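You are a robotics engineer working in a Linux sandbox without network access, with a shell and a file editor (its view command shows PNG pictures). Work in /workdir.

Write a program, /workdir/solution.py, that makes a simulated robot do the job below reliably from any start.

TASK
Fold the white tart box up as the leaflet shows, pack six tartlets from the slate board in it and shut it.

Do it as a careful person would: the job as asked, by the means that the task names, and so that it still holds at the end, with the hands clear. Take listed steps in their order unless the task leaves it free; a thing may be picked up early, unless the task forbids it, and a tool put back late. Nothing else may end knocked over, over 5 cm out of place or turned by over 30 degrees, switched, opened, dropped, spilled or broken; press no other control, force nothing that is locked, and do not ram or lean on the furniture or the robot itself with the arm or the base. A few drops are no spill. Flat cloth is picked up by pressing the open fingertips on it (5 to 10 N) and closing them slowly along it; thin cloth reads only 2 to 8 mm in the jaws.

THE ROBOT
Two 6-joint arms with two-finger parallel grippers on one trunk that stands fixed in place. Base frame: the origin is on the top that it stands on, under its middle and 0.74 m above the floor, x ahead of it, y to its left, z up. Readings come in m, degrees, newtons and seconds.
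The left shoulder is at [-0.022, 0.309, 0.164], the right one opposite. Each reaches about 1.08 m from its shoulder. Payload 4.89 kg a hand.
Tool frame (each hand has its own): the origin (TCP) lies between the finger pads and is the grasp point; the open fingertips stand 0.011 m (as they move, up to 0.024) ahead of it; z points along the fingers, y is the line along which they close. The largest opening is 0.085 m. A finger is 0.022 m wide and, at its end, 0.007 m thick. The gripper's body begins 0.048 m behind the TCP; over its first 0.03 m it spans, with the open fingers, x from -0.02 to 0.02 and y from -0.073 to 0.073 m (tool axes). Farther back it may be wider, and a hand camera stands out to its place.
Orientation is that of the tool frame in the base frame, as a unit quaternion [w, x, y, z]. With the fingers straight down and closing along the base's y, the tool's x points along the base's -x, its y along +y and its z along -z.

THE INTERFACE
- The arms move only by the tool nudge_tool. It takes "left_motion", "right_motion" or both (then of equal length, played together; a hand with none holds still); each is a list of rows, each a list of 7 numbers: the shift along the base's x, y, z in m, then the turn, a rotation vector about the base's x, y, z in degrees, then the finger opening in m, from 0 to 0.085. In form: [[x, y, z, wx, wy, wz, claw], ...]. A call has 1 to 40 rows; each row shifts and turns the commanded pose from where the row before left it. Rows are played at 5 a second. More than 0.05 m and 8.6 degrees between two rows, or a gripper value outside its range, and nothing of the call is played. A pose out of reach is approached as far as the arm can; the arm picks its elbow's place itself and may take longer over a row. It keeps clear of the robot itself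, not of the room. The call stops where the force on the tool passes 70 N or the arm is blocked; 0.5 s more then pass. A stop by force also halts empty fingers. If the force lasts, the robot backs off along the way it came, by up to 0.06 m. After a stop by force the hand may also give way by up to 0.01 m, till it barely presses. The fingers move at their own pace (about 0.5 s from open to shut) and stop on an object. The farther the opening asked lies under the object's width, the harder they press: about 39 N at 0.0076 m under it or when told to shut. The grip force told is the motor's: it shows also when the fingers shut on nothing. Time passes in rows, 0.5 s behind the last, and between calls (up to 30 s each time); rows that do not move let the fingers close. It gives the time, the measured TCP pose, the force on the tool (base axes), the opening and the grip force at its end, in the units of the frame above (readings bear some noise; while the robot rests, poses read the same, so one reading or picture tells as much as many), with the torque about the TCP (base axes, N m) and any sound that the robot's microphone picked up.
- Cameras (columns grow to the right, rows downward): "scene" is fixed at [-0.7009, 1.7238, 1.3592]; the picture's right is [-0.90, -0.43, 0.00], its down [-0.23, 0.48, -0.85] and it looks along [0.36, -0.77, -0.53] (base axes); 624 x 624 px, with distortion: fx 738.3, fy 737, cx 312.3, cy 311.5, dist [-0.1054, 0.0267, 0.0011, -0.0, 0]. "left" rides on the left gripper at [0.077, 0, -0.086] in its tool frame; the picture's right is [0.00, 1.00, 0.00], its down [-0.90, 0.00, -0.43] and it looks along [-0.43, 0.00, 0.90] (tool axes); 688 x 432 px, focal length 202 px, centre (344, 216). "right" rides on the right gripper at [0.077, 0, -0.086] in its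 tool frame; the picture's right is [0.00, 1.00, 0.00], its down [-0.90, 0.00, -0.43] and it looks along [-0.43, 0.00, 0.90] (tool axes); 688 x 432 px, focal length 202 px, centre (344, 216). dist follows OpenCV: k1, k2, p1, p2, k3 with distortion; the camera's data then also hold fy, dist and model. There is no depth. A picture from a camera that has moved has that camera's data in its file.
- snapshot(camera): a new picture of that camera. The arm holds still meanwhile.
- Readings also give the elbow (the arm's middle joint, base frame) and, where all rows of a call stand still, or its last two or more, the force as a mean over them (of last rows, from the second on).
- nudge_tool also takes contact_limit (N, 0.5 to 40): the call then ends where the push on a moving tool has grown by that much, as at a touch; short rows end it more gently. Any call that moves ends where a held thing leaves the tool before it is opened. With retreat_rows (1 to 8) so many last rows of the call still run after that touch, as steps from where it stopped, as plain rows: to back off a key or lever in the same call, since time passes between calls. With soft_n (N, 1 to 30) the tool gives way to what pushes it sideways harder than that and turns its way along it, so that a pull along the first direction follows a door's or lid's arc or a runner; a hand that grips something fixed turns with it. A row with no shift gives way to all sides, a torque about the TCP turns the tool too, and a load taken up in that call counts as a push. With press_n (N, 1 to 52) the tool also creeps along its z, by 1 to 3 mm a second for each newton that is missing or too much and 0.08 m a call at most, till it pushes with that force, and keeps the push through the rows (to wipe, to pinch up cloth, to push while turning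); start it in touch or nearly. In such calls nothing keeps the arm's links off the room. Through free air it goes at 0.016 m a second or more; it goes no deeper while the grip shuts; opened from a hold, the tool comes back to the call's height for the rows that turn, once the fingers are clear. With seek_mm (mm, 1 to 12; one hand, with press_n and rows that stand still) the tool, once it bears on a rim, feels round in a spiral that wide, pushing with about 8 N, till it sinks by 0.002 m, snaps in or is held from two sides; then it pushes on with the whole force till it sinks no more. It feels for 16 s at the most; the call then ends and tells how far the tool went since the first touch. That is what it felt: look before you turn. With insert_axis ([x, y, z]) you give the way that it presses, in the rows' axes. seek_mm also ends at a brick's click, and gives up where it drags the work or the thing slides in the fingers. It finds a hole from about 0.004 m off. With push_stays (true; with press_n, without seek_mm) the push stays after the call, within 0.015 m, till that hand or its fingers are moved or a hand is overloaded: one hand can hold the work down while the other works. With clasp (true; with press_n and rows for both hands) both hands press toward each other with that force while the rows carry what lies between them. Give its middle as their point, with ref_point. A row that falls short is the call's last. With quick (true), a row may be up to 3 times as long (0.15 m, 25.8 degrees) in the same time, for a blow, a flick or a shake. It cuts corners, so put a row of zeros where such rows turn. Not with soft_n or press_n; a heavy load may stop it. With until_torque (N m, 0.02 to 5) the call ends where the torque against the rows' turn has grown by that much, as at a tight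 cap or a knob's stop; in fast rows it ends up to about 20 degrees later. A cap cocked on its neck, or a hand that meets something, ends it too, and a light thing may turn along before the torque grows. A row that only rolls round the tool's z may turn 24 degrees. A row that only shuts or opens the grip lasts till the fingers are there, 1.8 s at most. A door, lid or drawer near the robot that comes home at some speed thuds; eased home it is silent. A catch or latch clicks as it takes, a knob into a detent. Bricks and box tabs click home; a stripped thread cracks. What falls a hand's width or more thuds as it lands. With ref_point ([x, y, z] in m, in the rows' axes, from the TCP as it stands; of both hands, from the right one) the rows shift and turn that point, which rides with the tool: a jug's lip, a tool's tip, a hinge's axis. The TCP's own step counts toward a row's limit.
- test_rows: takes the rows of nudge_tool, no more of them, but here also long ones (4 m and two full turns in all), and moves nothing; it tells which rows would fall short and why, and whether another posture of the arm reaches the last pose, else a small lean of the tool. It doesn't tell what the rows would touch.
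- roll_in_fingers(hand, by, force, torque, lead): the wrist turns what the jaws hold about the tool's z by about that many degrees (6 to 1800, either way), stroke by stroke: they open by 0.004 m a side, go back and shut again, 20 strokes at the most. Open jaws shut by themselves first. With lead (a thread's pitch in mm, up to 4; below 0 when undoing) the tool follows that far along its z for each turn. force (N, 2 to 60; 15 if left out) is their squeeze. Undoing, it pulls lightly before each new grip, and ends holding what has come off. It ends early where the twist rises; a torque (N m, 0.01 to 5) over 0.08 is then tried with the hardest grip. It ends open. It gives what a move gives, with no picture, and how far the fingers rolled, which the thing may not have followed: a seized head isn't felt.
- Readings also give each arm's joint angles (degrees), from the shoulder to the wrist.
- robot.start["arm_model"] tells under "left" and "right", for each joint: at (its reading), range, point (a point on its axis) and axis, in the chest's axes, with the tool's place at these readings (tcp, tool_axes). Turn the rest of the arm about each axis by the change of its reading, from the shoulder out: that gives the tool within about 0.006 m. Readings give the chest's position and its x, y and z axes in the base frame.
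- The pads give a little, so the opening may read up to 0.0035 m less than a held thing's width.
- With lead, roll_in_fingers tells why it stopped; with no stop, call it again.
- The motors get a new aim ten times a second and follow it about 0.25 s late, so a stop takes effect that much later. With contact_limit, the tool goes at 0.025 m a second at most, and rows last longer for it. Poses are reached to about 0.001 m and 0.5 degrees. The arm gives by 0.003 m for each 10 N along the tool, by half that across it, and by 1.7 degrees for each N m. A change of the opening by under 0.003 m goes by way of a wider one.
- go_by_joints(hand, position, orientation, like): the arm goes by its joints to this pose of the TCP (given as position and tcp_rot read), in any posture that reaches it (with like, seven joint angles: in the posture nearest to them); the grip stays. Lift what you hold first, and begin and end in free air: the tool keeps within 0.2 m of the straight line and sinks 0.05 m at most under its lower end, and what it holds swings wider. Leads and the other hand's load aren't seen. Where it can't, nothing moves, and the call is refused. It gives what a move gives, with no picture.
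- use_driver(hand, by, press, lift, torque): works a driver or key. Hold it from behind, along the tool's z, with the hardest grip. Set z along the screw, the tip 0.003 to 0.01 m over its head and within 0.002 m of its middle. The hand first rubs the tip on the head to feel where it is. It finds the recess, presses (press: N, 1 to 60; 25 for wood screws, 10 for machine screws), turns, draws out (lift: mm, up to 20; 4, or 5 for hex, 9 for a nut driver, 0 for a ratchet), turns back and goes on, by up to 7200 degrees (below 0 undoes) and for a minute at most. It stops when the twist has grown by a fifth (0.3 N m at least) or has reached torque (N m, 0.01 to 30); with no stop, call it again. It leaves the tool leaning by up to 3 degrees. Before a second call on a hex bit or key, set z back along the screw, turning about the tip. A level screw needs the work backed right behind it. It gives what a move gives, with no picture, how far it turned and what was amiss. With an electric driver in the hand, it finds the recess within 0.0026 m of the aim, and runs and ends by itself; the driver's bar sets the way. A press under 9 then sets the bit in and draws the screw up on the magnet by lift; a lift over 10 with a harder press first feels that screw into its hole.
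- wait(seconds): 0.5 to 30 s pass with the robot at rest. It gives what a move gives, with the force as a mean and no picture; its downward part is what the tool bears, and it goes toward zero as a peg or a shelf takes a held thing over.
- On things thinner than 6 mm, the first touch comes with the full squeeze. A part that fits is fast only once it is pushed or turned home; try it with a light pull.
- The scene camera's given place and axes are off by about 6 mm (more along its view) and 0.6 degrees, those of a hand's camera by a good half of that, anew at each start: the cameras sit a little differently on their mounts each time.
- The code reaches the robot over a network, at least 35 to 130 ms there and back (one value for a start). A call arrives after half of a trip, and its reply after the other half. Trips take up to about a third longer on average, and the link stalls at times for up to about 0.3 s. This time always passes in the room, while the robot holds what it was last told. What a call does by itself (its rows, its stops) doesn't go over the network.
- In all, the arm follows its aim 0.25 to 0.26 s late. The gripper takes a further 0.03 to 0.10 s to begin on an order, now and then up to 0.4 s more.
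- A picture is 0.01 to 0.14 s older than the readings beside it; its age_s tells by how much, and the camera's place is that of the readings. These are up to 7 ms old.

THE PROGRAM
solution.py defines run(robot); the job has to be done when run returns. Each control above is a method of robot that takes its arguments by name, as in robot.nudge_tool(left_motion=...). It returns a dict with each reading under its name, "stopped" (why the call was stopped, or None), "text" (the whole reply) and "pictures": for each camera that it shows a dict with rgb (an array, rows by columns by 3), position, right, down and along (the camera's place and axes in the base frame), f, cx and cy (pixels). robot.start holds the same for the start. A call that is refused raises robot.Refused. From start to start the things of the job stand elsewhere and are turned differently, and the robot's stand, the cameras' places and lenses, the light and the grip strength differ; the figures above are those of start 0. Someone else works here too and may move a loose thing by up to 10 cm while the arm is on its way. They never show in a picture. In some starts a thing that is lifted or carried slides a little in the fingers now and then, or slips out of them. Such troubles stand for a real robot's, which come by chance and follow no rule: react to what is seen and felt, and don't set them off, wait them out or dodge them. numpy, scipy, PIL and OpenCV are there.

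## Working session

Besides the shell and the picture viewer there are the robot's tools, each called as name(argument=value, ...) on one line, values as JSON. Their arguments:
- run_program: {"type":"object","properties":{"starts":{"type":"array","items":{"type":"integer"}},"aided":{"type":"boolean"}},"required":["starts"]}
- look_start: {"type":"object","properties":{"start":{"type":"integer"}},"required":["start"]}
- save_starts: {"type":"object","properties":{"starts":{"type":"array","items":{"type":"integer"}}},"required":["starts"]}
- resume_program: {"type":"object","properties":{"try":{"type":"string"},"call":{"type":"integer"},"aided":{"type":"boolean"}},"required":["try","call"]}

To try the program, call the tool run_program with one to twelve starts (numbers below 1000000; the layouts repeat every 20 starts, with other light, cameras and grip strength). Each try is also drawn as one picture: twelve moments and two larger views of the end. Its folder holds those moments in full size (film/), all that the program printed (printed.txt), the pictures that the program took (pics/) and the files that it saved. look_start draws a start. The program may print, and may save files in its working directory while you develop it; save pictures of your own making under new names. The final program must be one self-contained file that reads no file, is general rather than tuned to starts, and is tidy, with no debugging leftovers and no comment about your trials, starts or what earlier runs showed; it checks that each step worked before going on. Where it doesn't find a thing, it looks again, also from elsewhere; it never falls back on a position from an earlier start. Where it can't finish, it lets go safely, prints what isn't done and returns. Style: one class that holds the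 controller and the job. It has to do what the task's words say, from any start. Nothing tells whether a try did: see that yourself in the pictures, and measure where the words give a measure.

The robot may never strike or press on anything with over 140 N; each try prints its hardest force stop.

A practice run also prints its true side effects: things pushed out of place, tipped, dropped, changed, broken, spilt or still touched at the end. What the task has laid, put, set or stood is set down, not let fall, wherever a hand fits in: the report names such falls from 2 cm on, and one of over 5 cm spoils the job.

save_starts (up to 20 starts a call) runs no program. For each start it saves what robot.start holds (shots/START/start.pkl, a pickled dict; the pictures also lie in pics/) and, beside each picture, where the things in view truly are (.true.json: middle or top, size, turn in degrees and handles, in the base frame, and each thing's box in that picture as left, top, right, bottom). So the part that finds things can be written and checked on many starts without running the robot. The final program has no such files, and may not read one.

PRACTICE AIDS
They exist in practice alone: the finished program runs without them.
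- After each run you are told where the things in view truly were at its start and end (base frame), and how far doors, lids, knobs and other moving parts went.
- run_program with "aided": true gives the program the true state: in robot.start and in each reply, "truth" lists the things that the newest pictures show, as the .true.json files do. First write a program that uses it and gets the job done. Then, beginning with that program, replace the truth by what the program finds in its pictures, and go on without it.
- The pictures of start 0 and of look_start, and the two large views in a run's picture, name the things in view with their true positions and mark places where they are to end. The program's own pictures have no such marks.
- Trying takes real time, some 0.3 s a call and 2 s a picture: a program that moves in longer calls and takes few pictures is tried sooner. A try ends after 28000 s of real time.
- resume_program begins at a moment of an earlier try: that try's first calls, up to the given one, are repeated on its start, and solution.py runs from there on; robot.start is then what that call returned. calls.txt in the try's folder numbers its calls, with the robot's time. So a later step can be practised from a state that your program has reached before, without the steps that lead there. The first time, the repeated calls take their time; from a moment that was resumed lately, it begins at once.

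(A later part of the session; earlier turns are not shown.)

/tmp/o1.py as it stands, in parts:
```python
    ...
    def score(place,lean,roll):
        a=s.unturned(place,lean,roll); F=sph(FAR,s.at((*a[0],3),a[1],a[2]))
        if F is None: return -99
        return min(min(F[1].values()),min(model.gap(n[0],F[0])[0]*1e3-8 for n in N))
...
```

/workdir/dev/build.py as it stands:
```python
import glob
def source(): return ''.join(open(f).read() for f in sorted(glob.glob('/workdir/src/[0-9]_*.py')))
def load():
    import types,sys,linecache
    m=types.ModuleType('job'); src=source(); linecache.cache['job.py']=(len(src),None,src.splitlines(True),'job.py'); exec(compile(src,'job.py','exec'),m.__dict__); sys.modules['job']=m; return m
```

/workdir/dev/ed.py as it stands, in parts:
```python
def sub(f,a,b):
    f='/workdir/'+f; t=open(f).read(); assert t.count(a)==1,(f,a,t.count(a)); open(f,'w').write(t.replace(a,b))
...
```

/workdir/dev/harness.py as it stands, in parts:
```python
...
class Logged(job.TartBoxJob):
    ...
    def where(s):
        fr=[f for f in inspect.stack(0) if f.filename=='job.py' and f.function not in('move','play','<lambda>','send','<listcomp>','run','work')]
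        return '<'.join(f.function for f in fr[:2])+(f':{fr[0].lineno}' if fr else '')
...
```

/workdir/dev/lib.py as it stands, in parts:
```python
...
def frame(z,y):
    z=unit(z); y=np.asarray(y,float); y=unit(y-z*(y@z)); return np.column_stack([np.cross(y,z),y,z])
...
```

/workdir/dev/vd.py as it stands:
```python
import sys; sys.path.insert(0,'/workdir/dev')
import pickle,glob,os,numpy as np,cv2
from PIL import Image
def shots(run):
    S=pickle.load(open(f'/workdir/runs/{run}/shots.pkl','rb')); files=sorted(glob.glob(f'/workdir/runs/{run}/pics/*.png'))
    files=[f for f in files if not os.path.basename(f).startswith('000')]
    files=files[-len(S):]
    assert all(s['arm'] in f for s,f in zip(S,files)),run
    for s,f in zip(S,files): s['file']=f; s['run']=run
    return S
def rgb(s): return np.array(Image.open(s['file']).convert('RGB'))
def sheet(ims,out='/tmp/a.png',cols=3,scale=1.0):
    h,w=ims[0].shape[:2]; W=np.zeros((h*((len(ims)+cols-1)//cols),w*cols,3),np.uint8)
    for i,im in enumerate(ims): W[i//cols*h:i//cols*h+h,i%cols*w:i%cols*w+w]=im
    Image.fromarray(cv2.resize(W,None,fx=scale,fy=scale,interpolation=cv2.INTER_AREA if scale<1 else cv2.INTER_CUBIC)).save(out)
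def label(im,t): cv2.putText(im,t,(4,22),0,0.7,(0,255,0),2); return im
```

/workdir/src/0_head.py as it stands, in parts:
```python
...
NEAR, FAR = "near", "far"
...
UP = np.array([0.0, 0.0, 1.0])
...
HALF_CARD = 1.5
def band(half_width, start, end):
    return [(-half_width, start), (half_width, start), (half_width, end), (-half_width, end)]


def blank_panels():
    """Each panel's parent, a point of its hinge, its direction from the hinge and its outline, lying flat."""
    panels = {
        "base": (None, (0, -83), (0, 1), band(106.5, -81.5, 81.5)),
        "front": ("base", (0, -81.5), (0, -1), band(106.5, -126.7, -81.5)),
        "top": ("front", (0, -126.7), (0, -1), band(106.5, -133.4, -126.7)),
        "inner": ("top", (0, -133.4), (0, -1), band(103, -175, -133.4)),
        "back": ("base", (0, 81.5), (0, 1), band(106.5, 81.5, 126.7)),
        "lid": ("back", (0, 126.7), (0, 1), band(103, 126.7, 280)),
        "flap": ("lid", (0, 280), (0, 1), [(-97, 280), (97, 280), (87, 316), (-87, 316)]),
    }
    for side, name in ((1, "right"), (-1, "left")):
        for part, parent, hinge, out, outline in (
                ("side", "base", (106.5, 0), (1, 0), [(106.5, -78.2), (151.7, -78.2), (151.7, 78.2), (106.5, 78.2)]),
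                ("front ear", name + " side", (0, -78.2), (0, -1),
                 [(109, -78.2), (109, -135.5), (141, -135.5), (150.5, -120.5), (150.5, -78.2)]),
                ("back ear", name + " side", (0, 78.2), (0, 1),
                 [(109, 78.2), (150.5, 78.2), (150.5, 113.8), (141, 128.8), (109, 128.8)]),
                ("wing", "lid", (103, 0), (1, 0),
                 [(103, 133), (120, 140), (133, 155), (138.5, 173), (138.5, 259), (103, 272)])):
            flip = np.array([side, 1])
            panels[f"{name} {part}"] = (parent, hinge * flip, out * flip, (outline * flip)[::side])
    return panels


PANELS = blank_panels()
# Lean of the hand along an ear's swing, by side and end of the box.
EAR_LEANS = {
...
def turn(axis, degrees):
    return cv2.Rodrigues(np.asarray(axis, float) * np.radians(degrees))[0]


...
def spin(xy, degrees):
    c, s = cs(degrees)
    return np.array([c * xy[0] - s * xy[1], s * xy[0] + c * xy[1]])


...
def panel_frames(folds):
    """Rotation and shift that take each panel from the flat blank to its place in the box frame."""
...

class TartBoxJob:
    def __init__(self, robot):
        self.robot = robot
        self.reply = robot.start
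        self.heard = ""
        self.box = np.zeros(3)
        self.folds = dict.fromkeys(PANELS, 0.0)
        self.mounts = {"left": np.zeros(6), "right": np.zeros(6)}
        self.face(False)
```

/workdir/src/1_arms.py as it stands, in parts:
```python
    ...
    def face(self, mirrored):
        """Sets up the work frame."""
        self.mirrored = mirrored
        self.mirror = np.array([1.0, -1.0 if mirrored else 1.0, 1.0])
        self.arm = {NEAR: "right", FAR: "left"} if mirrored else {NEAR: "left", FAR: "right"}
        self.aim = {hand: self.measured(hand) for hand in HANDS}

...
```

View /tmp/a.png

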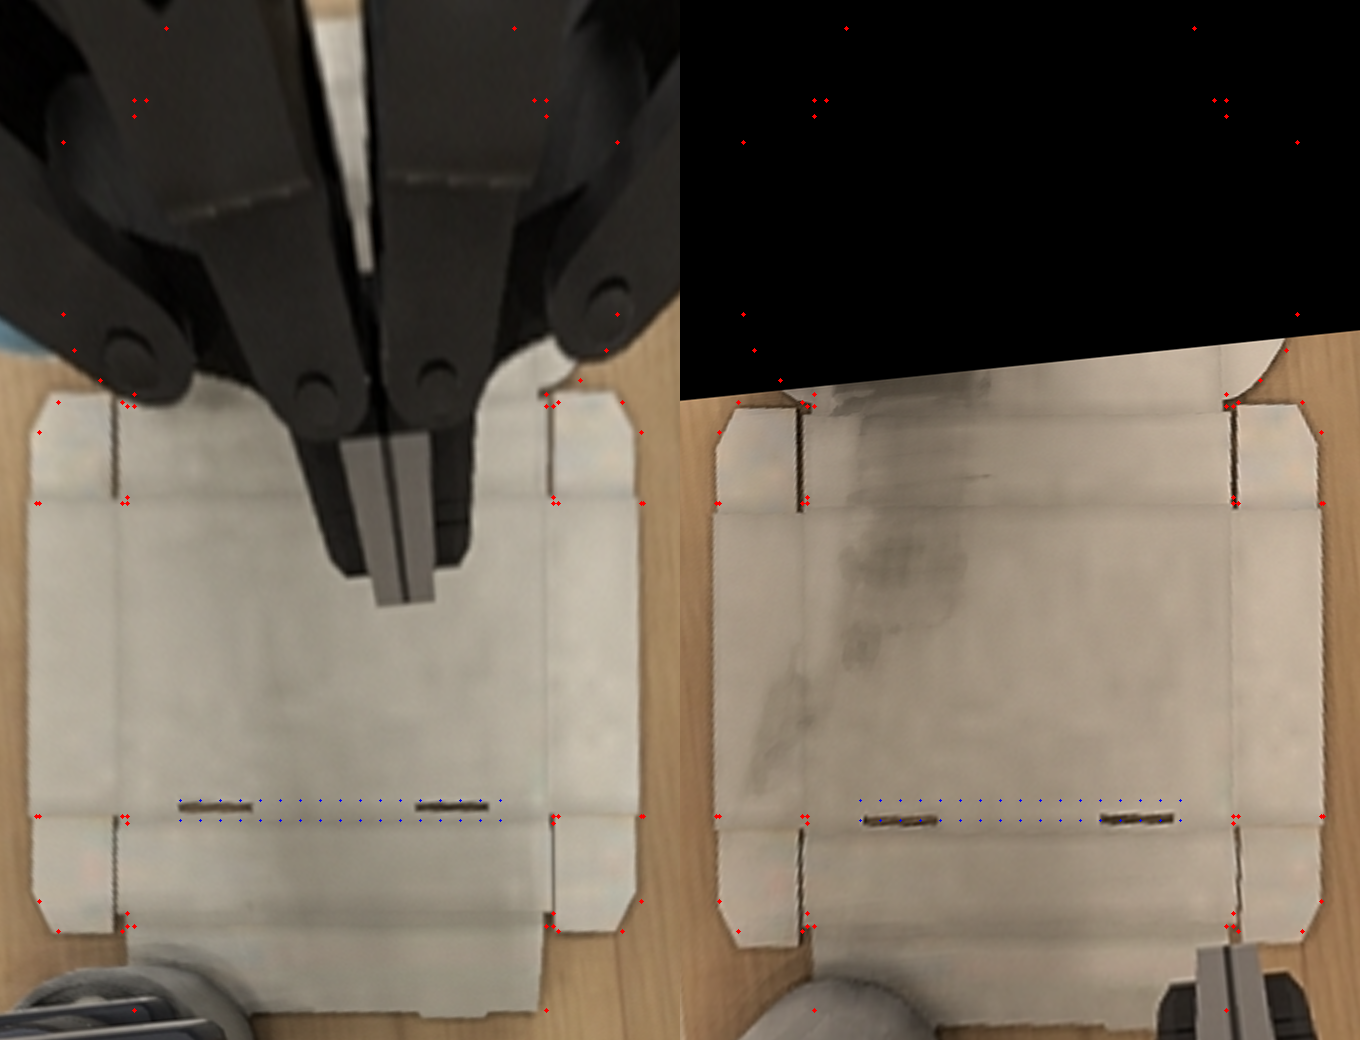

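```bash
cd /workdir/dev; cat ed.py; python - <<'EOF'
from ed import *
sub('0_head.py','''PANELS = blank_panels()
''','''def panel_edges(panels):
    """For each panel: its edges' starts, ends and outward normals, and which of them are cut rather than creased."""
    outlines = [np.float32(outline) for *_, outline in panels.values()]
    edges = {}
    for name, starts in zip(panels, outlines):
        ends = np.roll(starts, -1, axis=0)
        normals = (ends - starts)[:, ::-1] * [1, -1] / np.linalg.norm(ends - starts, axis=1)[:, None]
        normals *= np.sign(((starts - starts.mean(0)) * normals).sum(1))[:, None]
        cut = [all(cv2.pointPolygonTest(other, tuple(beside), False) < 0 for other in outlines)
               for beside in (starts + ends) / 2 + normals]
        edges[name] = starts, ends, normals, np.array(cut)
    return edges


def edge_samples(edges):
    """Points along all edges and round the slots: each one's panel, place on the flat blank and direction."""
    lines = [(name, start, end) for name, (starts, ends, *_) in edges.items() for start, end in zip(starts, ends)]
    for side in (1, -1):
        middle = SLOT_MIDDLE * [side, 1]
        lines += [("base", middle - [SLOT_HALF[0], 0], middle + [SLOT_HALF[0], 0])]
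        lines += [("base", middle + [end, -2], middle + [end, 2]) for end in (-SLOT_HALF[0], SLOT_HALF[0])]
    samples = []
    for name, start, end in lines:
        length = np.linalg.norm(end - start)
        for share in np.linspace(0, 1, max(int(length / 6), 1) + 2)[1:-1]:
            samples.append((list(edges).index(name), [*(start + share * (end - start)), HALF_CARD], [*(end - start) / length, 0]))
    return [np.array(column) for column in zip(*samples)]


PANELS = blank_panels()
EDGES = panel_edges(PANELS)
SLOT_MIDDLE, SLOT_HALF = np.array([59.0, -76.5]), np.array([18.0, 2.0])
SAMPLE_PANELS, SAMPLE_PLACES, SAMPLE_WAYS = edge_samples(EDGES)
TABLE, CUT, FACE = range(3)
''')
sub('0_head.py','''class TartBoxJob:''','''def placed_frames(box, folds):
    """Rotations and shifts that take the panels from the flat blank to the work frame."""
    axes, shifts = (np.array(column) for column in zip(*panel_frames(folds).values()))
    yaw = turn(UP, box[2])
    return yaw @ axes, shifts @ yaw.T + [box[0], box[1], 0]


def placed_samples(box, folds, chosen, ahead=0):
    axes, shifts = placed_frames(box, folds)
    panels = SAMPLE_PANELS[chosen]
    return np.einsum("nij,nj->ni", axes[panels], SAMPLE_PLACES[chosen] + ahead * SAMPLE_WAYS[chosen]) + shifts[panels]


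def cast(box, folds, origin, rays):
    """What each ray meets first (the table, a cut edge of the card or its face), and after how many of its lengths."""
    reach = origin[2] / np.maximum(-rays[:, 2], 1e-3)
    kind = np.full(len(rays), TABLE)
    for (name, (starts, _, normals, cut)), axes, shift in zip(EDGES.items(), *placed_frames(box, folds)):
        planes = np.vstack([np.pad(normals, ((0, 0), (0, 1))), UP, -UP])
        start = (origin - shift) @ axes
        speeds = planes @ axes.T @ rays.T + 1e-12
        crossings = (np.append((normals * starts).sum(1), [2 * HALF_CARD, 0]) - planes @ start)[:, None] / speeds
        entries = np.where(speeds < 0, crossings, 0)
        entry = entries.max(0)
        met = np.flatnonzero((entry > 0) & (entry < np.minimum(np.where(speeds > 0, crossings, np.inf).min(0), reach)))
        dark = np.append(cut, [False, False])[entries[:, met].argmax(0)]
        if name == "base":
            u, v, _ = (start + entry[met, None] * rays[met] @ axes).T
            dark |= (abs(abs(u) - SLOT_MIDDLE[0]) < SLOT_HALF[0]) & (abs(v - SLOT_MIDDLE[1]) < SLOT_HALF[1])
        reach[met], kind[met] = entry[met], np.where(dark, CUT, FACE)
    return kind, reach


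def look_up(image, pixels):
    """Image values between pixels; 0 outside the picture."""
    flat = np.float32(pixels).reshape(-1, pixels.shape[-2], 2)
    return cv2.remap(image, flat, None, cv2.INTER_LINEAR).reshape(pixels.shape[:-1])


class TartBoxJob:''')
sub('0_head.py','''        self.face(False)''','''        self.tints = {}
        self.face(False)''')
EOF
cat > ../src/2_eyes.py <<'EOF'
    # ----- The eyes -----

    def view(self, hand):
        return self.develop(self.arm[hand], self.robot.snapshot(camera=self.arm[hand])["pictures"][self.arm[hand]])

    def develop(self, arm, picture):
        """A picture with its camera, and maps of where it looks like white card, like wood and like pastry."""
        red, _, blue = cv2.split(cv2.GaussianBlur(np.float32(picture["rgb"]), (0, 0), 0.6))
        warmth = np.log((red + 4) / (blue + 4))
        if arm not in self.tints:
            self.tints[arm] = np.percentile(warmth[(red > 90) & (warmth > -0.1)], 20)
        warmth -= self.tints[arm]
        light = np.clip((red - 55) / 30, 0, 1)
        return {"arm": arm, "origin": 1000 * np.array(picture["position"]), "focal": picture["f"],
                "axes": np.column_stack([picture[axis] for axis in ("right", "down", "along")]),
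                "centre": np.array([picture["cx"], picture["cy"]]) - 0.5, "red": red, "warmth": warmth,
                "white": np.float32(blue * np.exp(self.tints[arm]) - 0.75 * red),
                "card": np.float32(light * np.clip((0.19 - warmth) / 0.08, -1, 1) * (warmth > -0.2))}

    def camera(self, view, mount=None):
        """Place and axes of a view's camera in the work frame, set right by what is known of its mount."""
        mount = self.mounts[view["arm"]] if mount is None else mount
        return self.mirror * (view["origin"] + view["axes"] @ mount[:3]), self.mirror[:, None] * view["axes"] @ turn(mount[3:], 1)

    def project(self, view, points, mount=None):
        """Pixels and depths of points."""
        origin, axes = self.camera(view, mount)
        local = (points - origin) @ axes
        depth = np.maximum(local[..., 2], 1)
        return view["centre"] + view["focal"] * local[..., :2] / depth[..., None], depth

    def rays(self, view, pixels):
        local = (pixels - view["centre"]) / view["focal"]
        return np.concatenate([local, np.ones_like(local[..., :1])], -1) @ self.camera(view)[1].T

    def cross_sections(self, view, box, folds, chosen, taps, border):
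        """Across the card's edges as a view would show them: the samples, their pixels, a mm in pixels, what is met and where."""
        pixels, depth = self.project(view, placed_samples(box, folds, chosen))
        across = (self.project(view, placed_samples(box, folds, chosen, 1))[0] - pixels)[:, ::-1] * [1, -1]
        strides = across * (np.maximum(view["focal"] / depth, 0.8) / np.maximum(np.linalg.norm(across, axis=1), 1e-6))[:, None]
        origin = self.camera(view)[0]
        shown = (abs(pixels - view["centre"]) < view["centre"] + border).all(1) & (depth > 30)
        shown[shown] = cast(box, folds, origin, self.rays(view, pixels[shown]))[1] > depth[shown] - 7
        rays = self.rays(view, pixels[shown, None] + strides[shown, None] * np.array(taps)[:, None])
        kind, reach = (part.reshape(rays.shape[:2]) for part in cast(box, folds, origin, rays.reshape(-1, 3)))
        return chosen[shown], pixels[shown], strides[shown], kind, origin + reach[..., None] * rays

    def search(self, views, box, reach, swing, step):
        """Tries places and turns round a box pose. Gives the one with the most outline between card and wood, and its score."""
        offsets = np.arange(-(reach // step), reach // step + 1) * step
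        shifts = np.stack(np.meshgrid(offsets, offsets, 0), -1).reshape(-1, 3)
        twists = np.arange(-(3 * swing // step), 3 * swing // step + 1) * step / 3
        scores = -np.hypot(np.linalg.norm(shifts, axis=1) / reach, twists[:, None] / swing)
        middle = np.array([box[0], box[1], 0])
        for view in views:
            *_, kind, points = self.cross_sections(view, box, self.folds, np.arange(0, len(SAMPLE_PANELS), 2), (-step, step), reach)
            pairs = np.concatenate([points[(kind == [FACE, TABLE]).all(1)], points[(kind == [TABLE, FACE]).all(1), ::-1]])
            for row, twist in zip(scores, twists if len(pairs) else []):
                pixels = self.project(view, ((pairs - middle) @ turn(UP, twist).T + middle).reshape(-1, 3) + shifts[:, None])[0]
                inside, outside = look_up(view["card"], pixels).reshape(len(shifts), -1, 2).transpose(2, 0, 1)
                row += (np.clip(np.minimum(inside, -outside), 0, 1) + 0.5 * np.minimum(inside, 0)).sum(1)
        twist, shift = np.unravel_index(scores.argmax(), scores.shape)
        return box + [*shifts[shift, :2], twists[twist]], scores.max()

    def match(self, view, box, folds, span, chosen=np.arange(len(SAMPLE_PANELS))):
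        """Finds the expected edges in a view, up to span mm off: the samples, where they are, their normals and their merits."""
        chosen, pixels, strides, kind, _ = self.cross_sections(view, box, folds, chosen, np.arange(-13, 14) / 3, -8)
        pattern = (kind == FACE).reshape(-1, 9, 3).mean(2)
        telling = (pattern.std(1) > 0.25) & (pattern[:, 3:6].std(1) + pattern[:, 2:7].std(1) > 0.3)
        chosen, pixels, strides, pattern = (part[telling] for part in (chosen, pixels, strides, pattern))
        if not len(chosen):
            return chosen, pixels, strides, np.zeros(0)
        line = pixels[:, None] + strides[:, None] * np.arange(-span - 5, span + 6)[:, None]
        white, red = (np.lib.stride_tricks.sliding_window_view(look_up(view[key], line), 9, 1) for key in ("white", "red"))
        shape = pattern - pattern.mean(1, keepdims=True)
        response = np.einsum("nsk,nk->ns", white, shape)
        rows, best = np.arange(len(chosen)), 1 + response[:, 1:-1].argmax(1)
        before, peak, after = (response[rows, best + offset] for offset in (-1, 0, 1))
        likeness = peak / (9 * shape.std(1) * white[rows, best].std(1) + 1e-6)
        brightness = (red[rows, best] * pattern).sum(1) / pattern.sum(1)
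        contrast = peak / (shape ** 2).sum(1) / np.maximum(brightness, 70)
        merit = np.clip((likeness - 0.6) / 0.3, 0, 1) * np.clip((contrast - 0.07) / 0.1, 0, 1) * (peak > np.maximum(before, after))
        offset = best - span - 1 + np.clip((after - before) / (4 * peak - 2 * before - 2 * after + 1e-6), -0.5, 0.5)
        return chosen, pixels + strides * offset[:, None], strides / (strides ** 2).sum(1)[:, None], merit * (brightness > 75)

    def fit(self, views, box, folds, spans=(5, 3, 2), mounts_free=False):
        """Sets the box's pose and its folds, and if asked the cameras' mounts, so that the edges fall where they are seen."""
        names = list(PANELS)[1:]
        first = np.concatenate([box, [folds[name] for name in names], self.mounts["left"], self.mounts["right"]])
        leeway = np.concatenate([[4, 4, 1.5], [4 if folds[name] else 0.7 for name in names],
                                 np.tile([3, 3, 3, 0.4, 0.4, 0.4], 2) * (1 if mounts_free else 0.02)])
        state, support = first, 0

        def split(values):
            return values[:3], dict(zip(names, values[3:-12])), {"left": values[-12:-6], "right": values[-6:]}

        def misses(values):
            pose, angles, mounts = split(values)
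            points = placed_samples(pose, angles, slice(None))
            return np.concatenate([((self.project(view, points[chosen], mounts[view["arm"]])[0] - found) * normals).sum(1)
                                   for view, (chosen, found, normals, _) in zip(views, matches)])

        for span in spans:
            matches = [self.match(view, *split(state)[:2], span) for view in views]
            merit, miss = np.concatenate([match[3] for match in matches]), misses(state)
            slopes = np.column_stack([(misses(state + 0.1 * nudge) - miss) / 0.1 for nudge in np.diag(leeway)])
            for tolerance in np.linspace(span, span / 3, 5):
                weight = merit / (1 + (miss / tolerance) ** 2) ** 2
                change = -np.linalg.solve(slopes.T @ (weight[:, None] * slopes) + 4 * np.eye(len(state)),
                                          slopes.T @ (weight * miss) + 4 * (state - first) / leeway)
                state, miss = state + change * leeway, miss + slopes @ change
            support = merit[abs(miss) < 1].sum()
            if mounts_free:
                self.mounts = split(state)[2]
        return *split(state)[:2], support
EOF
cat > vt.py <<'EOF'
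from vd import *
import build,time
job=build.load(); NEAR,FAR=job.NEAR,job.FAR
class Off(job.TartBoxJob):
    def __init__(s,mirrored):
        s.mirrored=mirrored; s.mirror=np.array([1.,-1 if mirrored else 1,1]); s.mounts={'left':np.zeros(6),'right':np.zeros(6)}; s.tints={}; s.folds=dict.fromkeys(job.PANELS,0.); s.box=np.zeros(3)
    def dev(s,x): return s.develop(x['arm'],dict(x['cam'],rgb=rgb(x)))
def mirr(S): return S[3]['mirrored']
def r1(x,n=1): return np.round(x,n).tolist()
def start(run):
    S=shots(run); o=Off(mirr(S)); V=[o.dev(x) for x in S[:2]]
    C=[x for x in S if x['kind']=='calibrate']; V=[o.dev(x) for x in C]
    b,f,n=o.fit(V,C[0]['tbox']+[2,-2,.5],o.folds,(10,7,5,3,2,2),True)
    return S,o,V,C,b,f,n
def overlay(o,x,v,box,folds,span=2):
    im=rgb(x).copy(); im=cv2.resize(im,None,fx=2,fy=2,interpolation=cv2.INTER_CUBIC)
    ch,found,nm,merit=o.match(v,box,folds,span); P=o.project(v,job.placed_samples(box,folds,ch))[0]
    for p,q,m in zip(P,found,merit):
        cv2.circle(im,tuple(np.round((p*2+.5)*8).astype(int)),12,(0,200,0) if m>.5 else (255,160,0) if m>0 else (255,0,0),-1,cv2.LINE_AA,3)
    return im
if __name__=='__main__':
    for run in ['058_start1','058_start5','058_start9','058_start19']+['055_start%d'%k for k in(3,7,11,14)]:
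        t=time.time(); S,o,V,C,b,f,n=start(run)
        tt={}
        for x,v in zip(C,V):
            *_,kind,pts=o.cross_sections(v,b,o.folds,np.arange(len(job.SAMPLE_PANELS)),(-5,5),-10); px=o.project(v,pts)[0]; w=job.look_up(v['warmth'],px); r=job.look_up(v['red'],px)
            tt.setdefault(x['arm'],[]).append([np.median(w[(kind==k)&(r>90)]) for k in(2,0)])
        print(run,r1(b-C[0]['tbox']),round(n),{k:r1(v) for k,v in o.mounts.items()},r1(max(abs(a) for a in f.values())),{k:(r1(o.tints[k],2),r1(np.mean(v,0),2)) for k,v in tt.items()},r1(time.time()-t))
EOF
python vt.py
```

```text
def sub(f,a,b):
    f='/workdir/'+f; t=open(f).read(); assert t.count(a)==1,(f,a,t.count(a)); open(f,'w').write(t.replace(a,b))
def func(f,name,text):
    """replace a method (with its decorators) by text"""
    import re
    f='/workdir/'+f; t=open(f).read(); m=re.search(r'(    @\w+\n)*    def '+name+r'\(.*?\n(?=\n    (def |@|# -----)|\n*\Z|\n\n\S)',t,re.S); assert m,name
    open(f,'w').write(t[:m.start()]+text.lstrip('\n')+t[m.end():])Traceback (most recent call last):
  File "<stdin>", line 2, in <module>
  File "/workdir/dev/ed.py", line 2, in sub
    f='/workdir/'+f; t=open(f).read(); assert t.count(a)==1,(f,a,t.count(a)); open(f,'w').write(t.replace(a,b))
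                       ~~~~^^^
FileNotFoundError: [Errno 2] No such file or directory: '/workdir/0_head.py'
Traceback (most recent call last):
  File "/workdir/dev/vt.py", line 3, in <module>
    job=build.load(); NEAR,FAR=job.NEAR,job.FAR
  File "/workdir/dev/build.py", line 5, in load
    m=types.ModuleType('job'); src=source(); linecache.cache['job.py']=(len(src),None,src.splitlines(True),'job.py'); exec(compile(src,'job.py','exec'),m.__dict__); sys.modules['job']=m; return m
                                                                                                                      ~~~~^^^^^^^^^^^^^^^^^^^^^^^^^^^^^^^^^^^^^^^^^
  File "job.py", line 122, in <module>
    class TartBoxJob:
  File "job.py", line 332, in TartBoxJob
    def match(self, view, box, folds, span, chosen=np.arange(len(SAMPLE_PANELS))):
                                                                 ^^^^^^^^^^^^^
NameError: name 'SAMPLE_PANELS' is not defined
```

```bash
cd /workdir/dev; sed -i "s#f='/workdir/'+f;#f='/workdir/'+('src/' if f[0].isdigit() else '')+f;#" ed.py; python - <<'EOF'
from ed import *
sub('0_head.py','''PANELS = blank_panels()
''','''def panel_edges(panels):
    """For each panel: its edges' starts, ends and outward normals, and which of them are cut rather than creased."""
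    outlines = [np.float32(outline) for *_, outline in panels.values()]
    edges = {}
    for name, starts in zip(panels, outlines):
        ends = np.roll(starts, -1, axis=0)
        normals = (ends - starts)[:, ::-1] * [1, -1] / np.linalg.norm(ends - starts, axis=1)[:, None]
        normals *= np.sign(((starts - starts.mean(0)) * normals).sum(1))[:, None]
        cut = [all(cv2.pointPolygonTest(other, tuple(beside), False) < 0 for other in outlines)
               for beside in (starts + ends) / 2 + normals]
        edges[name] = starts, ends, normals, np.array(cut)
    return edges


def edge_samples(edges):
    """Points along all edges and round the slots: each one's panel, place on the flat blank and direction."""
    lines = [(name, start, end) for name, (starts, ends, *_) in edges.items() for start, end in zip(starts, ends)]
    for side in (1, -1):
        middle = SLOT_MIDDLE * [side, 1]
        lines += [("base", middle - [SLOT_HALF[0], 0], middle + [SLOT_HALF[0], 0])]
        lines += [("base", middle + [end, -2], middle + [end, 2]) for end in (-SLOT_HALF[0], SLOT_HALF[0])]
    samples = []
    for name, start, end in lines:
        length = np.linalg.norm(end - start)
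        for share in np.linspace(0, 1, max(int(length / 6), 1) + 2)[1:-1]:
            samples.append((list(edges).index(name), [*(start + share * (end - start)), HALF_CARD], [*(end - start) / length, 0]))
    return [np.array(column) for column in zip(*samples)]


PANELS = blank_panels()
EDGES = panel_edges(PANELS)
SLOT_MIDDLE, SLOT_HALF = np.array([59.0, -76.5]), np.array([18.0, 2.0])
SAMPLE_PANELS, SAMPLE_PLACES, SAMPLE_WAYS = edge_samples(EDGES)
TABLE, CUT, FACE = range(3)
''')
sub('0_head.py','''class TartBoxJob:''','''def placed_frames(box, folds):
    """Rotations and shifts that take the panels from the flat blank to the work frame."""
    axes, shifts = (np.array(column) for column in zip(*panel_frames(folds).values()))
    yaw = turn(UP, box[2])
    return yaw @ axes, shifts @ yaw.T + [box[0], box[1], 0]


def placed_samples(box, folds, chosen, ahead=0):
    axes, shifts = placed_frames(box, folds)
    panels = SAMPLE_PANELS[chosen]
    return np.einsum("nij,nj->ni", axes[panels], SAMPLE_PLACES[chosen] + ahead * SAMPLE_WAYS[chosen]) + shifts[panels]


def cast(box, folds, origin, rays):
    """What each ray meets first (the table, a cut edge of the card or its face), and after how many of its lengths."""
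    reach = origin[2] / np.maximum(-rays[:, 2], 1e-3)
    kind = np.full(len(rays), TABLE)
    for (name, (starts, _, normals, cut)), axes, shift in zip(EDGES.items(), *placed_frames(box, folds)):
        planes = np.vstack([np.pad(normals, ((0, 0), (0, 1))), UP, -UP])
        start = (origin - shift) @ axes
        speeds = planes @ axes.T @ rays.T + 1e-12
        crossings = (np.append((normals * starts).sum(1), [2 * HALF_CARD, 0]) - planes @ start)[:, None] / speeds
        entries = np.where(speeds < 0, crossings, 0)
        entry = entries.max(0)
        met = np.flatnonzero((entry > 0) & (entry < np.minimum(np.where(speeds > 0, crossings, np.inf).min(0), reach)))
        dark = np.append(cut, [False, False])[entries[:, met].argmax(0)]
        if name == "base":
            u, v, _ = (start + entry[met, None] * rays[met] @ axes).T
            dark |= (abs(abs(u) - SLOT_MIDDLE[0]) < SLOT_HALF[0]) & (abs(v - SLOT_MIDDLE[1]) < SLOT_HALF[1])
        reach[met], kind[met] = entry[met], np.where(dark, CUT, FACE)
    return kind, reach


def look_up(image, pixels):
    """Image values between pixels; 0 outside the picture."""
    flat = np.float32(pixels).reshape(-1, pixels.shape[-2], 2)
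    return cv2.remap(image, flat, None, cv2.INTER_LINEAR).reshape(pixels.shape[:-1])


class TartBoxJob:''')
sub('0_head.py','''        self.face(False)''','''        self.tints = {}
        self.face(False)''')
sub('0_head.py','band(106.5, -133.4, -126.7)','band(103, -133.4, -126.7)')
EOF
python vt.py
```

```text
058_start1 [0.1, -1.4, 0.0] 801 {'left': [-0.4, 1.3, 6.6, -0.4, 0.1, -0.1], 'right': [-0.1, -1.5, -1.0, 0.1, -0.4, 0.0]} 0.3 {'right': (0.07999999821186066, [0.0, 0.3199999928474426]), 'left': (0.07000000029802322, [0.07000000029802322, 0.38999998569488525])} 1.0
058_start5 [-0.6, -1.5, -0.3] 852 {'left': [-1.1, -0.3, 3.8, 0.2, -0.4, -0.1], 'right': [-0.4, -0.5, -1.2, -0.1, -0.1, -0.1]} 0.3 {'left': (0.1599999964237213, [-0.019999999552965164, 0.3100000023841858]), 'right': (0.10999999940395355, [-0.0, 0.3400000035762787])} 1.0
058_start9 [0.1, -1.0, -0.2] 885 {'left': [2.8, -5.4, -5.2, 0.4, 0.2, -0.1], 'right': [1.9, 1.1, -1.6, -0.3, -0.0, -0.1]} 0.5 {'left': (0.20999999344348907, [-0.05000000074505806, 0.2800000011920929]), 'right': (0.28999999165534973, [-0.03999999910593033, 0.3199999928474426])} 0.9
058_start19 [-0.3, -1.1, 0.1] 993 {'left': [0.2, -3.0, 0.3, 0.3, 0.1, 0.1], 'right': [-2.1, -1.3, 1.7, 0.1, -0.1, -0.0]} 0.4 {'right': (0.1599999964237213, [-0.019999999552965164, 0.33000001311302185]), 'left': (0.2199999988079071, [0.009999999776482582, 0.36000001430511475])} 1.0
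055_start3 [0.6, -1.6, -0.0] 809 {'left': [-4.0, -1.6, 2.1, 0.4, -0.3, -0.2], 'right': [1.4, -0.0, 5.3, -0.1, -0.2, 0.2]} 0.5 {'right': (0.14000000059604645, [0.009999999776482582, 0.33000001311302185]), 'left': (0.029999999329447746, [0.05000000074505806, 0.3799999952316284])} 0.9
055_start7 [0.7, -2.5, 0.1] 926 {'left': [-2.0, 0.7, 7.4, -0.1, 0.0, -0.2], 'right': [-0.6, -0.9, -1.3, 0.3, -0.1, -0.0]} 0.4 {'left': (0.2199999988079071, [-0.03999999910593033, 0.28999999165534973]), 'right': (0.17000000178813934, [-0.019999999552965164, 0.33000001311302185])} 1.1
055_start11 [0.5, -1.2, -0.2] 868 {'left': [-0.0, 2.1, 5.6, -0.0, 0.4, -0.2], 'right': [-0.6, 5.5, -1.6, -0.4, -0.2, 0.4]} 0.5 {'right': (0.20000000298023224, [-0.019999999552965164, 0.3400000035762787]), 'left': (0.15000000596046448, [-0.0, 0.36000001430511475])} 1.0
055_start14 [0.3, -0.8, -0.2] 900 {'left': [-2.3, 2.6, -7.4, -0.1, 0.1, 0.1], 'right': [-0.6, 1.3, -2.0, -0.0, 0.2, 0.2]} 0.9 {'right': (0.25999999046325684, [-0.03999999910593033, 0.3100000023841858]), 'left': (0.18000000715255737, [0.0, 0.3499999940395355])} 1.0
```

```bash
cd /workdir/dev; cat > vt2.py <<'EOF'
from vt import *
RUNS=['058_start1','058_start5','058_start9','058_start19']+['055_start%d'%k for k in(3,7,11,14)]
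R={}
for run in RUNS:
    S,o,V,C,b,f,n=start(run)
    for v in V:
        ch,found,nm,merit=o.match(v,b,o.folds,4)
        org=o.camera(v)[0]; ray=o.rays(v,found); P=org+ray*((1.5-org[2])/ray[:,2])[:,None]; tb=C[0]['tbox']; Q=job.spin((P[:,:2]-tb[:2]).T,-tb[2]).T
        for c,q,m in zip(ch,Q,merit):
            if m>.6: w=job.SAMPLE_WAYS[c]; R.setdefault(c,[]).append((q-job.SAMPLE_PLACES[c,:2])@[w[1],-w[0]])
names=list(job.PANELS); G={}
for c in sorted(R): G.setdefault((names[job.SAMPLE_PANELS[c]],tuple(np.round(job.SAMPLE_WAYS[c,:2],2).tolist()),round(float(job.SAMPLE_PLACES[c,:2]@[job.SAMPLE_WAYS[c,1],-job.SAMPLE_WAYS[c,0]]))),[]).append(c)
for k,cs in G.items():
    a=np.concatenate([R[c] for c in cs])
    if len(a)>8: print(k[0],'n',(k[1][1],-k[1][0]),k[2],'N',len(a),'off %.1f sd %.1f'%(np.median(a),a.std()),r1([np.median(R[c]) for c in cs]) if len(cs)<4 or k[0]=='inner' and len(cs)>20 else '')
EOF
python vt2.py
```

```text
front n (1.0, -0.0) 106 N 81 off 0.9 sd 0.6 
front n (-1.0, -0.0) 106 N 75 off 0.8 sd 0.6 
top n (1.0, -0.0) 103 N 48 off 0.4 sd 0.7 [0.4]
top n (-1.0, -0.0) 103 N 36 off 0.1 sd 0.7 [0.1]
inner n (0.0, -1.0) 175 N 1358 off 2.4 sd 1.6 [1.7, 1.8, 1.8, 1.9, 4.6, 4.7, 4.7, 4.6, 4.7, 4.4, 1.8, 1.8, 1.8, 1.8, 1.8, 1.9, 1.8, 1.8, 1.8, 1.7, 1.8, 1.8, 1.8, 1.9, 4.2, 4.9, 4.7, 4.7, 4.8, 4.7, 1.9, 2.0, 2.0, 2.1]
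inner n (1.0, -0.0) 103 N 284 off -0.4 sd 1.0 
inner n (-1.0, -0.0) 103 N 101 off -0.5 sd 1.4 
back n (1.0, -0.0) 106 N 242 off 0.6 sd 0.4 
back n (-1.0, -0.0) 106 N 153 off -0.3 sd 0.5 
lid n (1.0, -0.0) 103 N 49 off 0.3 sd 1.3 [0.2, 1.0]
lid n (0.0, 1.0) 280 N 15 off 0.2 sd 0.8 [0.0, 0.8]
lid n (-1.0, -0.0) 103 N 37 off -0.7 sd 0.9 [-0.4, -0.8]
flap n (0.96, 0.27) 168 N 117 off -0.4 sd 1.5 
flap n (0.0, 1.0) 316 N 267 off -0.2 sd 1.5 
flap n (-0.96, 0.27) 168 N 62 off -1.2 sd 1.8 
right side n (1.0, -0.0) 152 N 1213 off 0.2 sd 0.6 
right front ear n (-1.0, -0.0) -109 N 140 off -0.9 sd 0.6 
right front ear n (0.0, -1.0) 136 N 236 off 1.8 sd 0.8 
right front ear n (0.84, -0.54) 192 N 92 off -1.0 sd 0.9 [-0.7, -1.2]
right front ear n (1.0, -0.0) 150 N 298 off -0.6 sd 1.0 
right back ear n (1.0, -0.0) 150 N 223 off -0.5 sd 0.7 
right back ear n (0.84, 0.54) 188 N 78 off -1.2 sd 0.7 [-1.5, -0.9]
right back ear n (0.0, 1.0) 129 N 163 off 1.6 sd 1.0 
right back ear n (-1.0, -0.0) -109 N 257 off -0.7 sd 0.4 
right wing n (0.38, -0.92) -84 N 107 off 0.4 sd 1.0 [0.9, 0.6, 0.1]
right wing n (0.76, -0.65) -1 N 100 off -1.5 sd 0.8 [-1.2, -1.4, -1.9]
right wing n (0.96, -0.29) 82 N 93 off -1.2 sd 1.0 [-2.1, -1.2, -0.3]
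right wing n (1.0, -0.0) 138 N 409 off 0.9 sd 0.7 
right wing n (0.34, 0.94) 291 N 157 off 0.5 sd 1.0 
left side n (-1.0, -0.0) 152 N 861 off -0.4 sd 0.7 
left front ear n (-1.0, -0.0) 150 N 221 off -0.9 sd 0.6 
left front ear n (-0.84, -0.54) 192 N 49 off -1.4 sd 1.5 [-1.4, -1.2]
left front ear n (0.0, -1.0) 136 N 72 off 1.3 sd 1.3 
left front ear n (1.0, -0.0) -109 N 142 off -0.6 sd 0.6 
left back ear n (0.0, 1.0) 129 N 110 off 1.6 sd 0.9 
left back ear n (-0.84, 0.54) 188 N 44 off -1.5 sd 0.7 [-0.9, -1.6]
left back ear n (-1.0, -0.0) 150 N 133 off -1.0 sd 0.5 
left back ear n (1.0, -0.0) -109 N 176 off 0.1 sd 0.5 
left wing n (-0.34, 0.94) 291 N 45 off -0.0 sd 1.0 
left wing n (-1.0, -0.0) 138 N 147 off 0.0 sd 1.1 
left wing n (-0.96, -0.29) 82 N 46 off -1.9 sd 1.1 [-0.9, -1.9, -2.7]
left wing n (-0.76, -0.65) -1 N 59 off -1.9 sd 1.2 [-2.3, -1.8, -1.9]
left wing n (-0.38, -0.92) -84 N 68 off 0.3 sd 0.9 [-0.5, 0.4, 0.5]
base n (0.0, -1.0) 76 N 458 off -1.2 sd 0.7 
base n (1.0, -0.0) 41 N 11 off -0.1 sd 0.7 [-0.1]
base n (1.0, -0.0) 77 N 10 off -0.0 sd 0.5 [-0.0]
base n (1.0, -0.0) -77 N 17 off 0.3 sd 0.8 [0.3]
base n (1.0, -0.0) -41 N 13 off 0.7 sd 0.4 [0.7]
```

```bash
cd /workdir/dev; python - <<'EOF'
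from ed import *
sub('0_head.py','band(103, -175, -133.4)','band(102.6, -176.8, -133.4)')
sub('0_head.py','band(106.5, -126.7, -81.5)','band(107, -126.7, -81.5)')
sub('0_head.py','band(106.5, 81.5, 126.7)','band(107, 81.5, 126.7)')
sub('0_head.py','[(109, -78.2), (109, -135.5), (141, -135.5), (150.5, -120.5), (150.5, -78.2)]','[(109.6, -78.2), (109.6, -137.2), (138.5, -137.2), (149.7, -119.4), (149.7, -78.2)]')
sub('0_head.py','[(109, 78.2), (150.5, 78.2), (150.5, 113.8), (141, 128.8), (109, 128.8)]','[(109.6, 78.2), (149.7, 78.2), (149.7, 112.6), (138.5, 130.4), (109.6, 130.4)]')
sub('0_head.py','[(103, 133), (120, 140), (133, 155), (138.5, 173), (138.5, 259), (103, 272)]','[(103, 132.7), (118.5, 139.8), (131, 156.3), (139, 178), (139, 259), (103, 272.3)]')
sub('0_head.py','[59.0, -76.5]','[59.0, -75.3]')
sub('0_head.py','''            samples.append((list(edges).index(name), [*(start + share * (end - start)), HALF_CARD], [*(end - start) / length, 0]))
''','''            u, v = start + share * (end - start)
            on_tab = v < -170 and abs(abs(u) - SLOT_MIDDLE[0]) < SLOT_HALF[0] + 2
            if not on_tab:
                samples.append((list(edges).index(name), [u, v, HALF_CARD], [*(end - start) / length, 0]))
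''')
sub('2_eyes.py','self.tints[arm] = np.percentile(warmth[(red > 90) & (warmth > -0.1)], 20)','self.tints[arm] = float(np.percentile(warmth[(red > 90) & (warmth > -0.1)], 20))')
EOF
python vt.py | cut -c1-130; python vt2.py | awk '{if ($(NF-2)+0>0.7 || $(NF-2)+0<-0.7 || /\[/) print}' | cut -c1-100
cat > vt3.py <<'EOF'
from vt import *
import sys
def pairs(S):
    i=0
    while i<len(S):
        if S[i]['kind'].startswith(('locate','confirm')): yield i,S[i:i+2]; i+=2
        else: i+=1
def truth(P):
    b=[x['tbox'] for x in P if x['tbox'] is not None]; f={}
    for x in P: f.update(x['tfolds'])
    return (np.mean(b,0) if b else None),f
if __name__=='__main__':
  rng=np.random.default_rng(0)
  for run in sys.argv[1:]:
    S,o,V,C,b,f,n=start(run)
    for i,P in pairs(S):
        tb,tf=truth(P)
        if tb is None: continue
        t=time.time(); V=[o.dev(x) for x in P]; o.folds=dict(P[0]['folds']); b0=tb+rng.normal(0,1,3)*[3,3,1]
        b1,sc=o.search(V,b0,10,3,2.5); t1=time.time(); b2,f2,n=o.fit(V,b1,o.folds)
        print(i,P[0]['where'][:22],P[0]['kind'][8:],r1(b1-tb),round(sc),r1(b2-tb),round(n),{k:(round(f2[k]),round(tf[k])) for k in tf if abs(f2[k]-tf[k])>3},r1(t1-t),r1(time.time()-t1))
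EOF
python vt3.py 058_start1
```

```text
058_start1 [0.6, -0.2, 0.1] 953 {'left': [-0.3, 1.3, 6.6, -0.4, 0.1, -0.2], 'right': [-0.1, -1.9, -1.2, 0.1, -0.4, -0.0]} 0.1 {'ri
058_start5 [0.2, -0.5, -0.1] 1016 {'left': [-1.2, -0.5, 3.5, 0.2, -0.3, -0.0], 'right': [-0.4, -0.3, -1.3, -0.1, -0.1, -0.0]} 0.3 
058_start9 [-0.2, 0.4, -0.3] 1108 {'left': [3.1, -5.8, -5.4, 0.4, 0.2, -0.2], 'right': [1.8, 0.9, -2.1, -0.3, 0.0, -0.2]} 0.2 {'le
058_start19 [-0.2, 0.5, 0.2] 1208 {'left': [0.3, -3.0, 0.1, 0.3, 0.0, 0.1], 'right': [-2.2, -1.7, 1.4, 0.1, -0.1, -0.1]} 0.2 {'rig
055_start3 [0.3, -0.0, -0.0] 999 {'left': [-3.8, -1.3, 2.0, 0.4, -0.3, -0.2], 'right': [1.4, -0.1, 5.1, -0.1, -0.2, 0.3]} 0.2 {'ri
055_start7 [0.6, -1.2, 0.0] 1132 {'left': [-2.1, 0.9, 7.3, -0.0, 0.0, -0.2], 'right': [-0.6, -1.0, -1.5, 0.2, -0.1, -0.1]} 0.2 {'l
055_start11 [0.5, 0.2, -0.1] 1077 {'left': [0.3, 2.4, 5.5, 0.1, 0.3, -0.1], 'right': [-0.7, 5.0, -2.0, -0.5, -0.2, 0.5]} 0.2 {'rig
055_start14 [0.5, -0.5, -0.4] 1054 {'left': [-1.8, 2.9, -7.9, -0.1, -0.0, 0.3], 'right': [-0.0, 1.8, -2.6, 0.1, 0.1, 0.4]} 0.2 {'r
top n (1.0, -0.0) 103 N 48 off 0.5 sd 0.8 [0.5]
top n (-1.0, -0.0) 103 N 36 off 0.2 sd 1.0 [0.2]
inner n (0.0, -1.0) 177 N 879 off 0.1 sd 0.9 [-0.0, 0.2, 0.1, 0.2, 0.1, 0.1, 0.1, 0.1, 0.1, 0.1, 0.1
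back n (-1.0, -0.0) 107 N 151 off -0.9 sd 0.7 
lid n (1.0, -0.0) 103 N 46 off 0.4 sd 1.5 [0.4, 0.7]
lid n (0.0, 1.0) 280 N 15 off 0.5 sd 0.8 [0.4, 1.0]
lid n (-1.0, -0.0) 103 N 37 off -1.1 sd 0.8 [-1.0, -1.2]
flap n (-0.96, 0.27) 168 N 63 off -1.3 sd 1.6 
right front ear n (0.85, -0.53) 190 N 139 off 0.4 sd 1.1 [0.8, 0.3, -0.1]
right back ear n (0.85, 0.53) 187 N 115 off 0.5 sd 1.1 [0.0, 0.5, 1.0]
right wing n (0.42, -0.91) -78 N 72 off 0.8 sd 1.1 [0.9, 0.7]
right wing n (0.8, -0.6) 10 N 100 off 0.3 sd 0.9 [0.0, 0.5, 0.3]
right wing n (0.94, -0.35) 69 N 93 off 1.5 sd 1.0 [0.8, 1.6, 2.2]
left front ear n (-0.85, -0.53) 190 N 69 off 0.0 sd 0.9 [-0.4, -0.0, 0.5]
left back ear n (-0.85, 0.53) 187 N 66 off 0.2 sd 0.7 [0.6, 0.3, -0.2]
left wing n (-0.94, -0.35) 69 N 44 off 0.3 sd 1.0 [0.8, 0.4, -0.3]
left wing n (-0.8, -0.6) 10 N 58 off -0.8 sd 0.8 [-0.6, -0.6, -1.2]
left wing n (-0.42, -0.91) -78 N 46 off -0.1 sd 0.9 [-0.3, -0.0]
base n (1.0, -0.0) 41 N 46 off -0.2 sd 0.5 [-0.2]
base n (1.0, -0.0) 77 N 47 off 0.1 sd 0.5 [0.1]
base n (1.0, -0.0) -77 N 45 off 0.1 sd 0.5 [0.1]
base n (1.0, -0.0) -41 N 46 off 0.6 sd 0.5 [0.6]
2 survey:748  [2.9, -0.4, -0.2] 133 [0.6, -0.2, 0.1] 358 {} 0.0 0.1
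4 drag_blank:309  [2.8, 0.9, -0.5] 125 [1.0, 0.0, 0.0] 334 {} 0.0 0.1
6 drag_blank:309  [1.4, 0.3, 0.1] 125 [1.2, 0.2, 0.1] 334 {} 0.0 0.1
14 fold_side:380  [1.2, 0.6, 0.0] 55 [0.6, -0.3, 0.2] 199 {} 0.0 0.1
16 fold_side:387  [3.0, -0.7, 0.4] 30 [0.6, -0.4, 0.3] 112 {'right side': (0, 16)} 0.0 0.1
18 fold_side:398 right side [0.3, 3.4, -0.3] 50 [-0.1, 0.0, 0.1] 133 {} 0.0 0.1
20 slide<fold_side:323  [1.2, 0.6, -0.1] 59 [1.1, -0.5, -0.0] 120 {} 0.0 0.1
22 slide<fold_side:334  [-0.9, 0.5, 0.4] 72 [1.0, -0.2, 0.2] 159 {} 0.0 0.1
24 fold_side:380  [0.2, 0.3, 0.1] 50 [0.9, 0.8, 0.1] 165 {} 0.0 0.1
26 fold_side:387  [-0.3, 1.1, 0.2] 19 [0.2, -0.5, 0.1] 98 {'left side': (0, 15)} 0.0 0.1
28 fold_side:398 left side [4.5, 1.9, 1.5] 28 [1.4, 0.1, 0.4] 103 {'left front ear': (0, -7), 'left back ear': (0, -7)} 0.0 0.1
30 slide<fold_ear:323  [1.6, 0.6, -0.5] 49 [1.0, -0.1, -0.0] 129 {} 0.0 0.1
32 slide<fold_ear:334  [0.5, -0.4, -0.0] 71 [0.5, -0.2, 0.1] 168 {'left front ear': (0, -7)} 0.0 0.2
34 fold_ear:429  [-0.5, 1.2, -0.2] 36 [0.7, 1.2, 0.1] 94 {'left back ear': (0, -7), 'left front ear': (0, -7)} 0.0 0.1
36 fold_ear:435 left back ear [1.5, -0.2, -0.6] 36 [1.3, 0.6, -0.2] 112 {'left side': (84, 76), 'left front ear': (0, -7)} 0.0 0.1
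38 slide<fold_ear:323  [-0.9, -0.6, 0.3] 56 [0.1, -0.4, -0.0] 167 {'left front ear': (0, -7)} 0.0 0.1
40 slide<fold_ear:334  [0.4, -1.1, -0.5] 49 [0.5, -0.6, -0.1] 127 {'left side': (82, 76)} 0.0 0.1
42 fold_ear:429  [1.4, 2.5, -0.2] 28 [0.3, 0.5, -0.2] 94 {'left front ear': (0, -5)} 0.0 0.1
44 fold_ear:435 right back ear [1.1, 1.2, -0.4] 37 [0.1, 0.4, -0.0] 148 {'left front ear': (0, -5)} 0.0 0.1
46 fold_ear:429  [2.1, -1.1, 0.2] 24 [0.1, 1.4, 0.2] 113 {'left front ear': (0, -5), 'left side': (84, 76)} 0.0 0.1
48 fold_ear:435 left front ear [1.2, 1.5, 0.1] 32 [-0.2, 0.4, 0.2] 137 {} 0.0 0.1
50 fold_ear:429  [-1.5, 1.0, 0.6] 30 [-0.5, -0.3, 0.1] 88 {'right side': (83, 76)} 0.0 0.1
52 fold_ear:435 right front ear [-0.2, -1.0, 0.6] 35 [0.1, -0.5, 0.1] 156 {} 0.0 0.1
54 slide<fold_front:323  [0.9, 0.2, -0.1] 49 [0.8, -0.5, 0.1] 143 {} 0.0 0.1
56 slide<fold_front:334  [0.5, 0.6, 0.2] 70 [0.4, -0.4, 0.0] 175 {} 0.0 0.1
58 raise_front<fold_front  [1.0, 0.5, 0.1] 49 [0.0, -0.1, 0.2] 99 {} 0.0 0.1
60 raise_front<fold_front  [-2.4, 1.0, -0.6] 9 [-0.1, 1.1, 0.2] 58 {'inner': (0, 36)} 0.0 0.1
62 fold_front:496 front [3.1, 3.9, 1.4] 18 [1.7, 2.9, 0.9] 50 {'right back ear': (90, 84), 'right side': (87, 82), 'right front ear': (90, 87), 'top': (90, 10), 'front': (90, 26), 'left front ear': (90, 85), 'left back ear': (88, 84)} 0.0 0.1
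```

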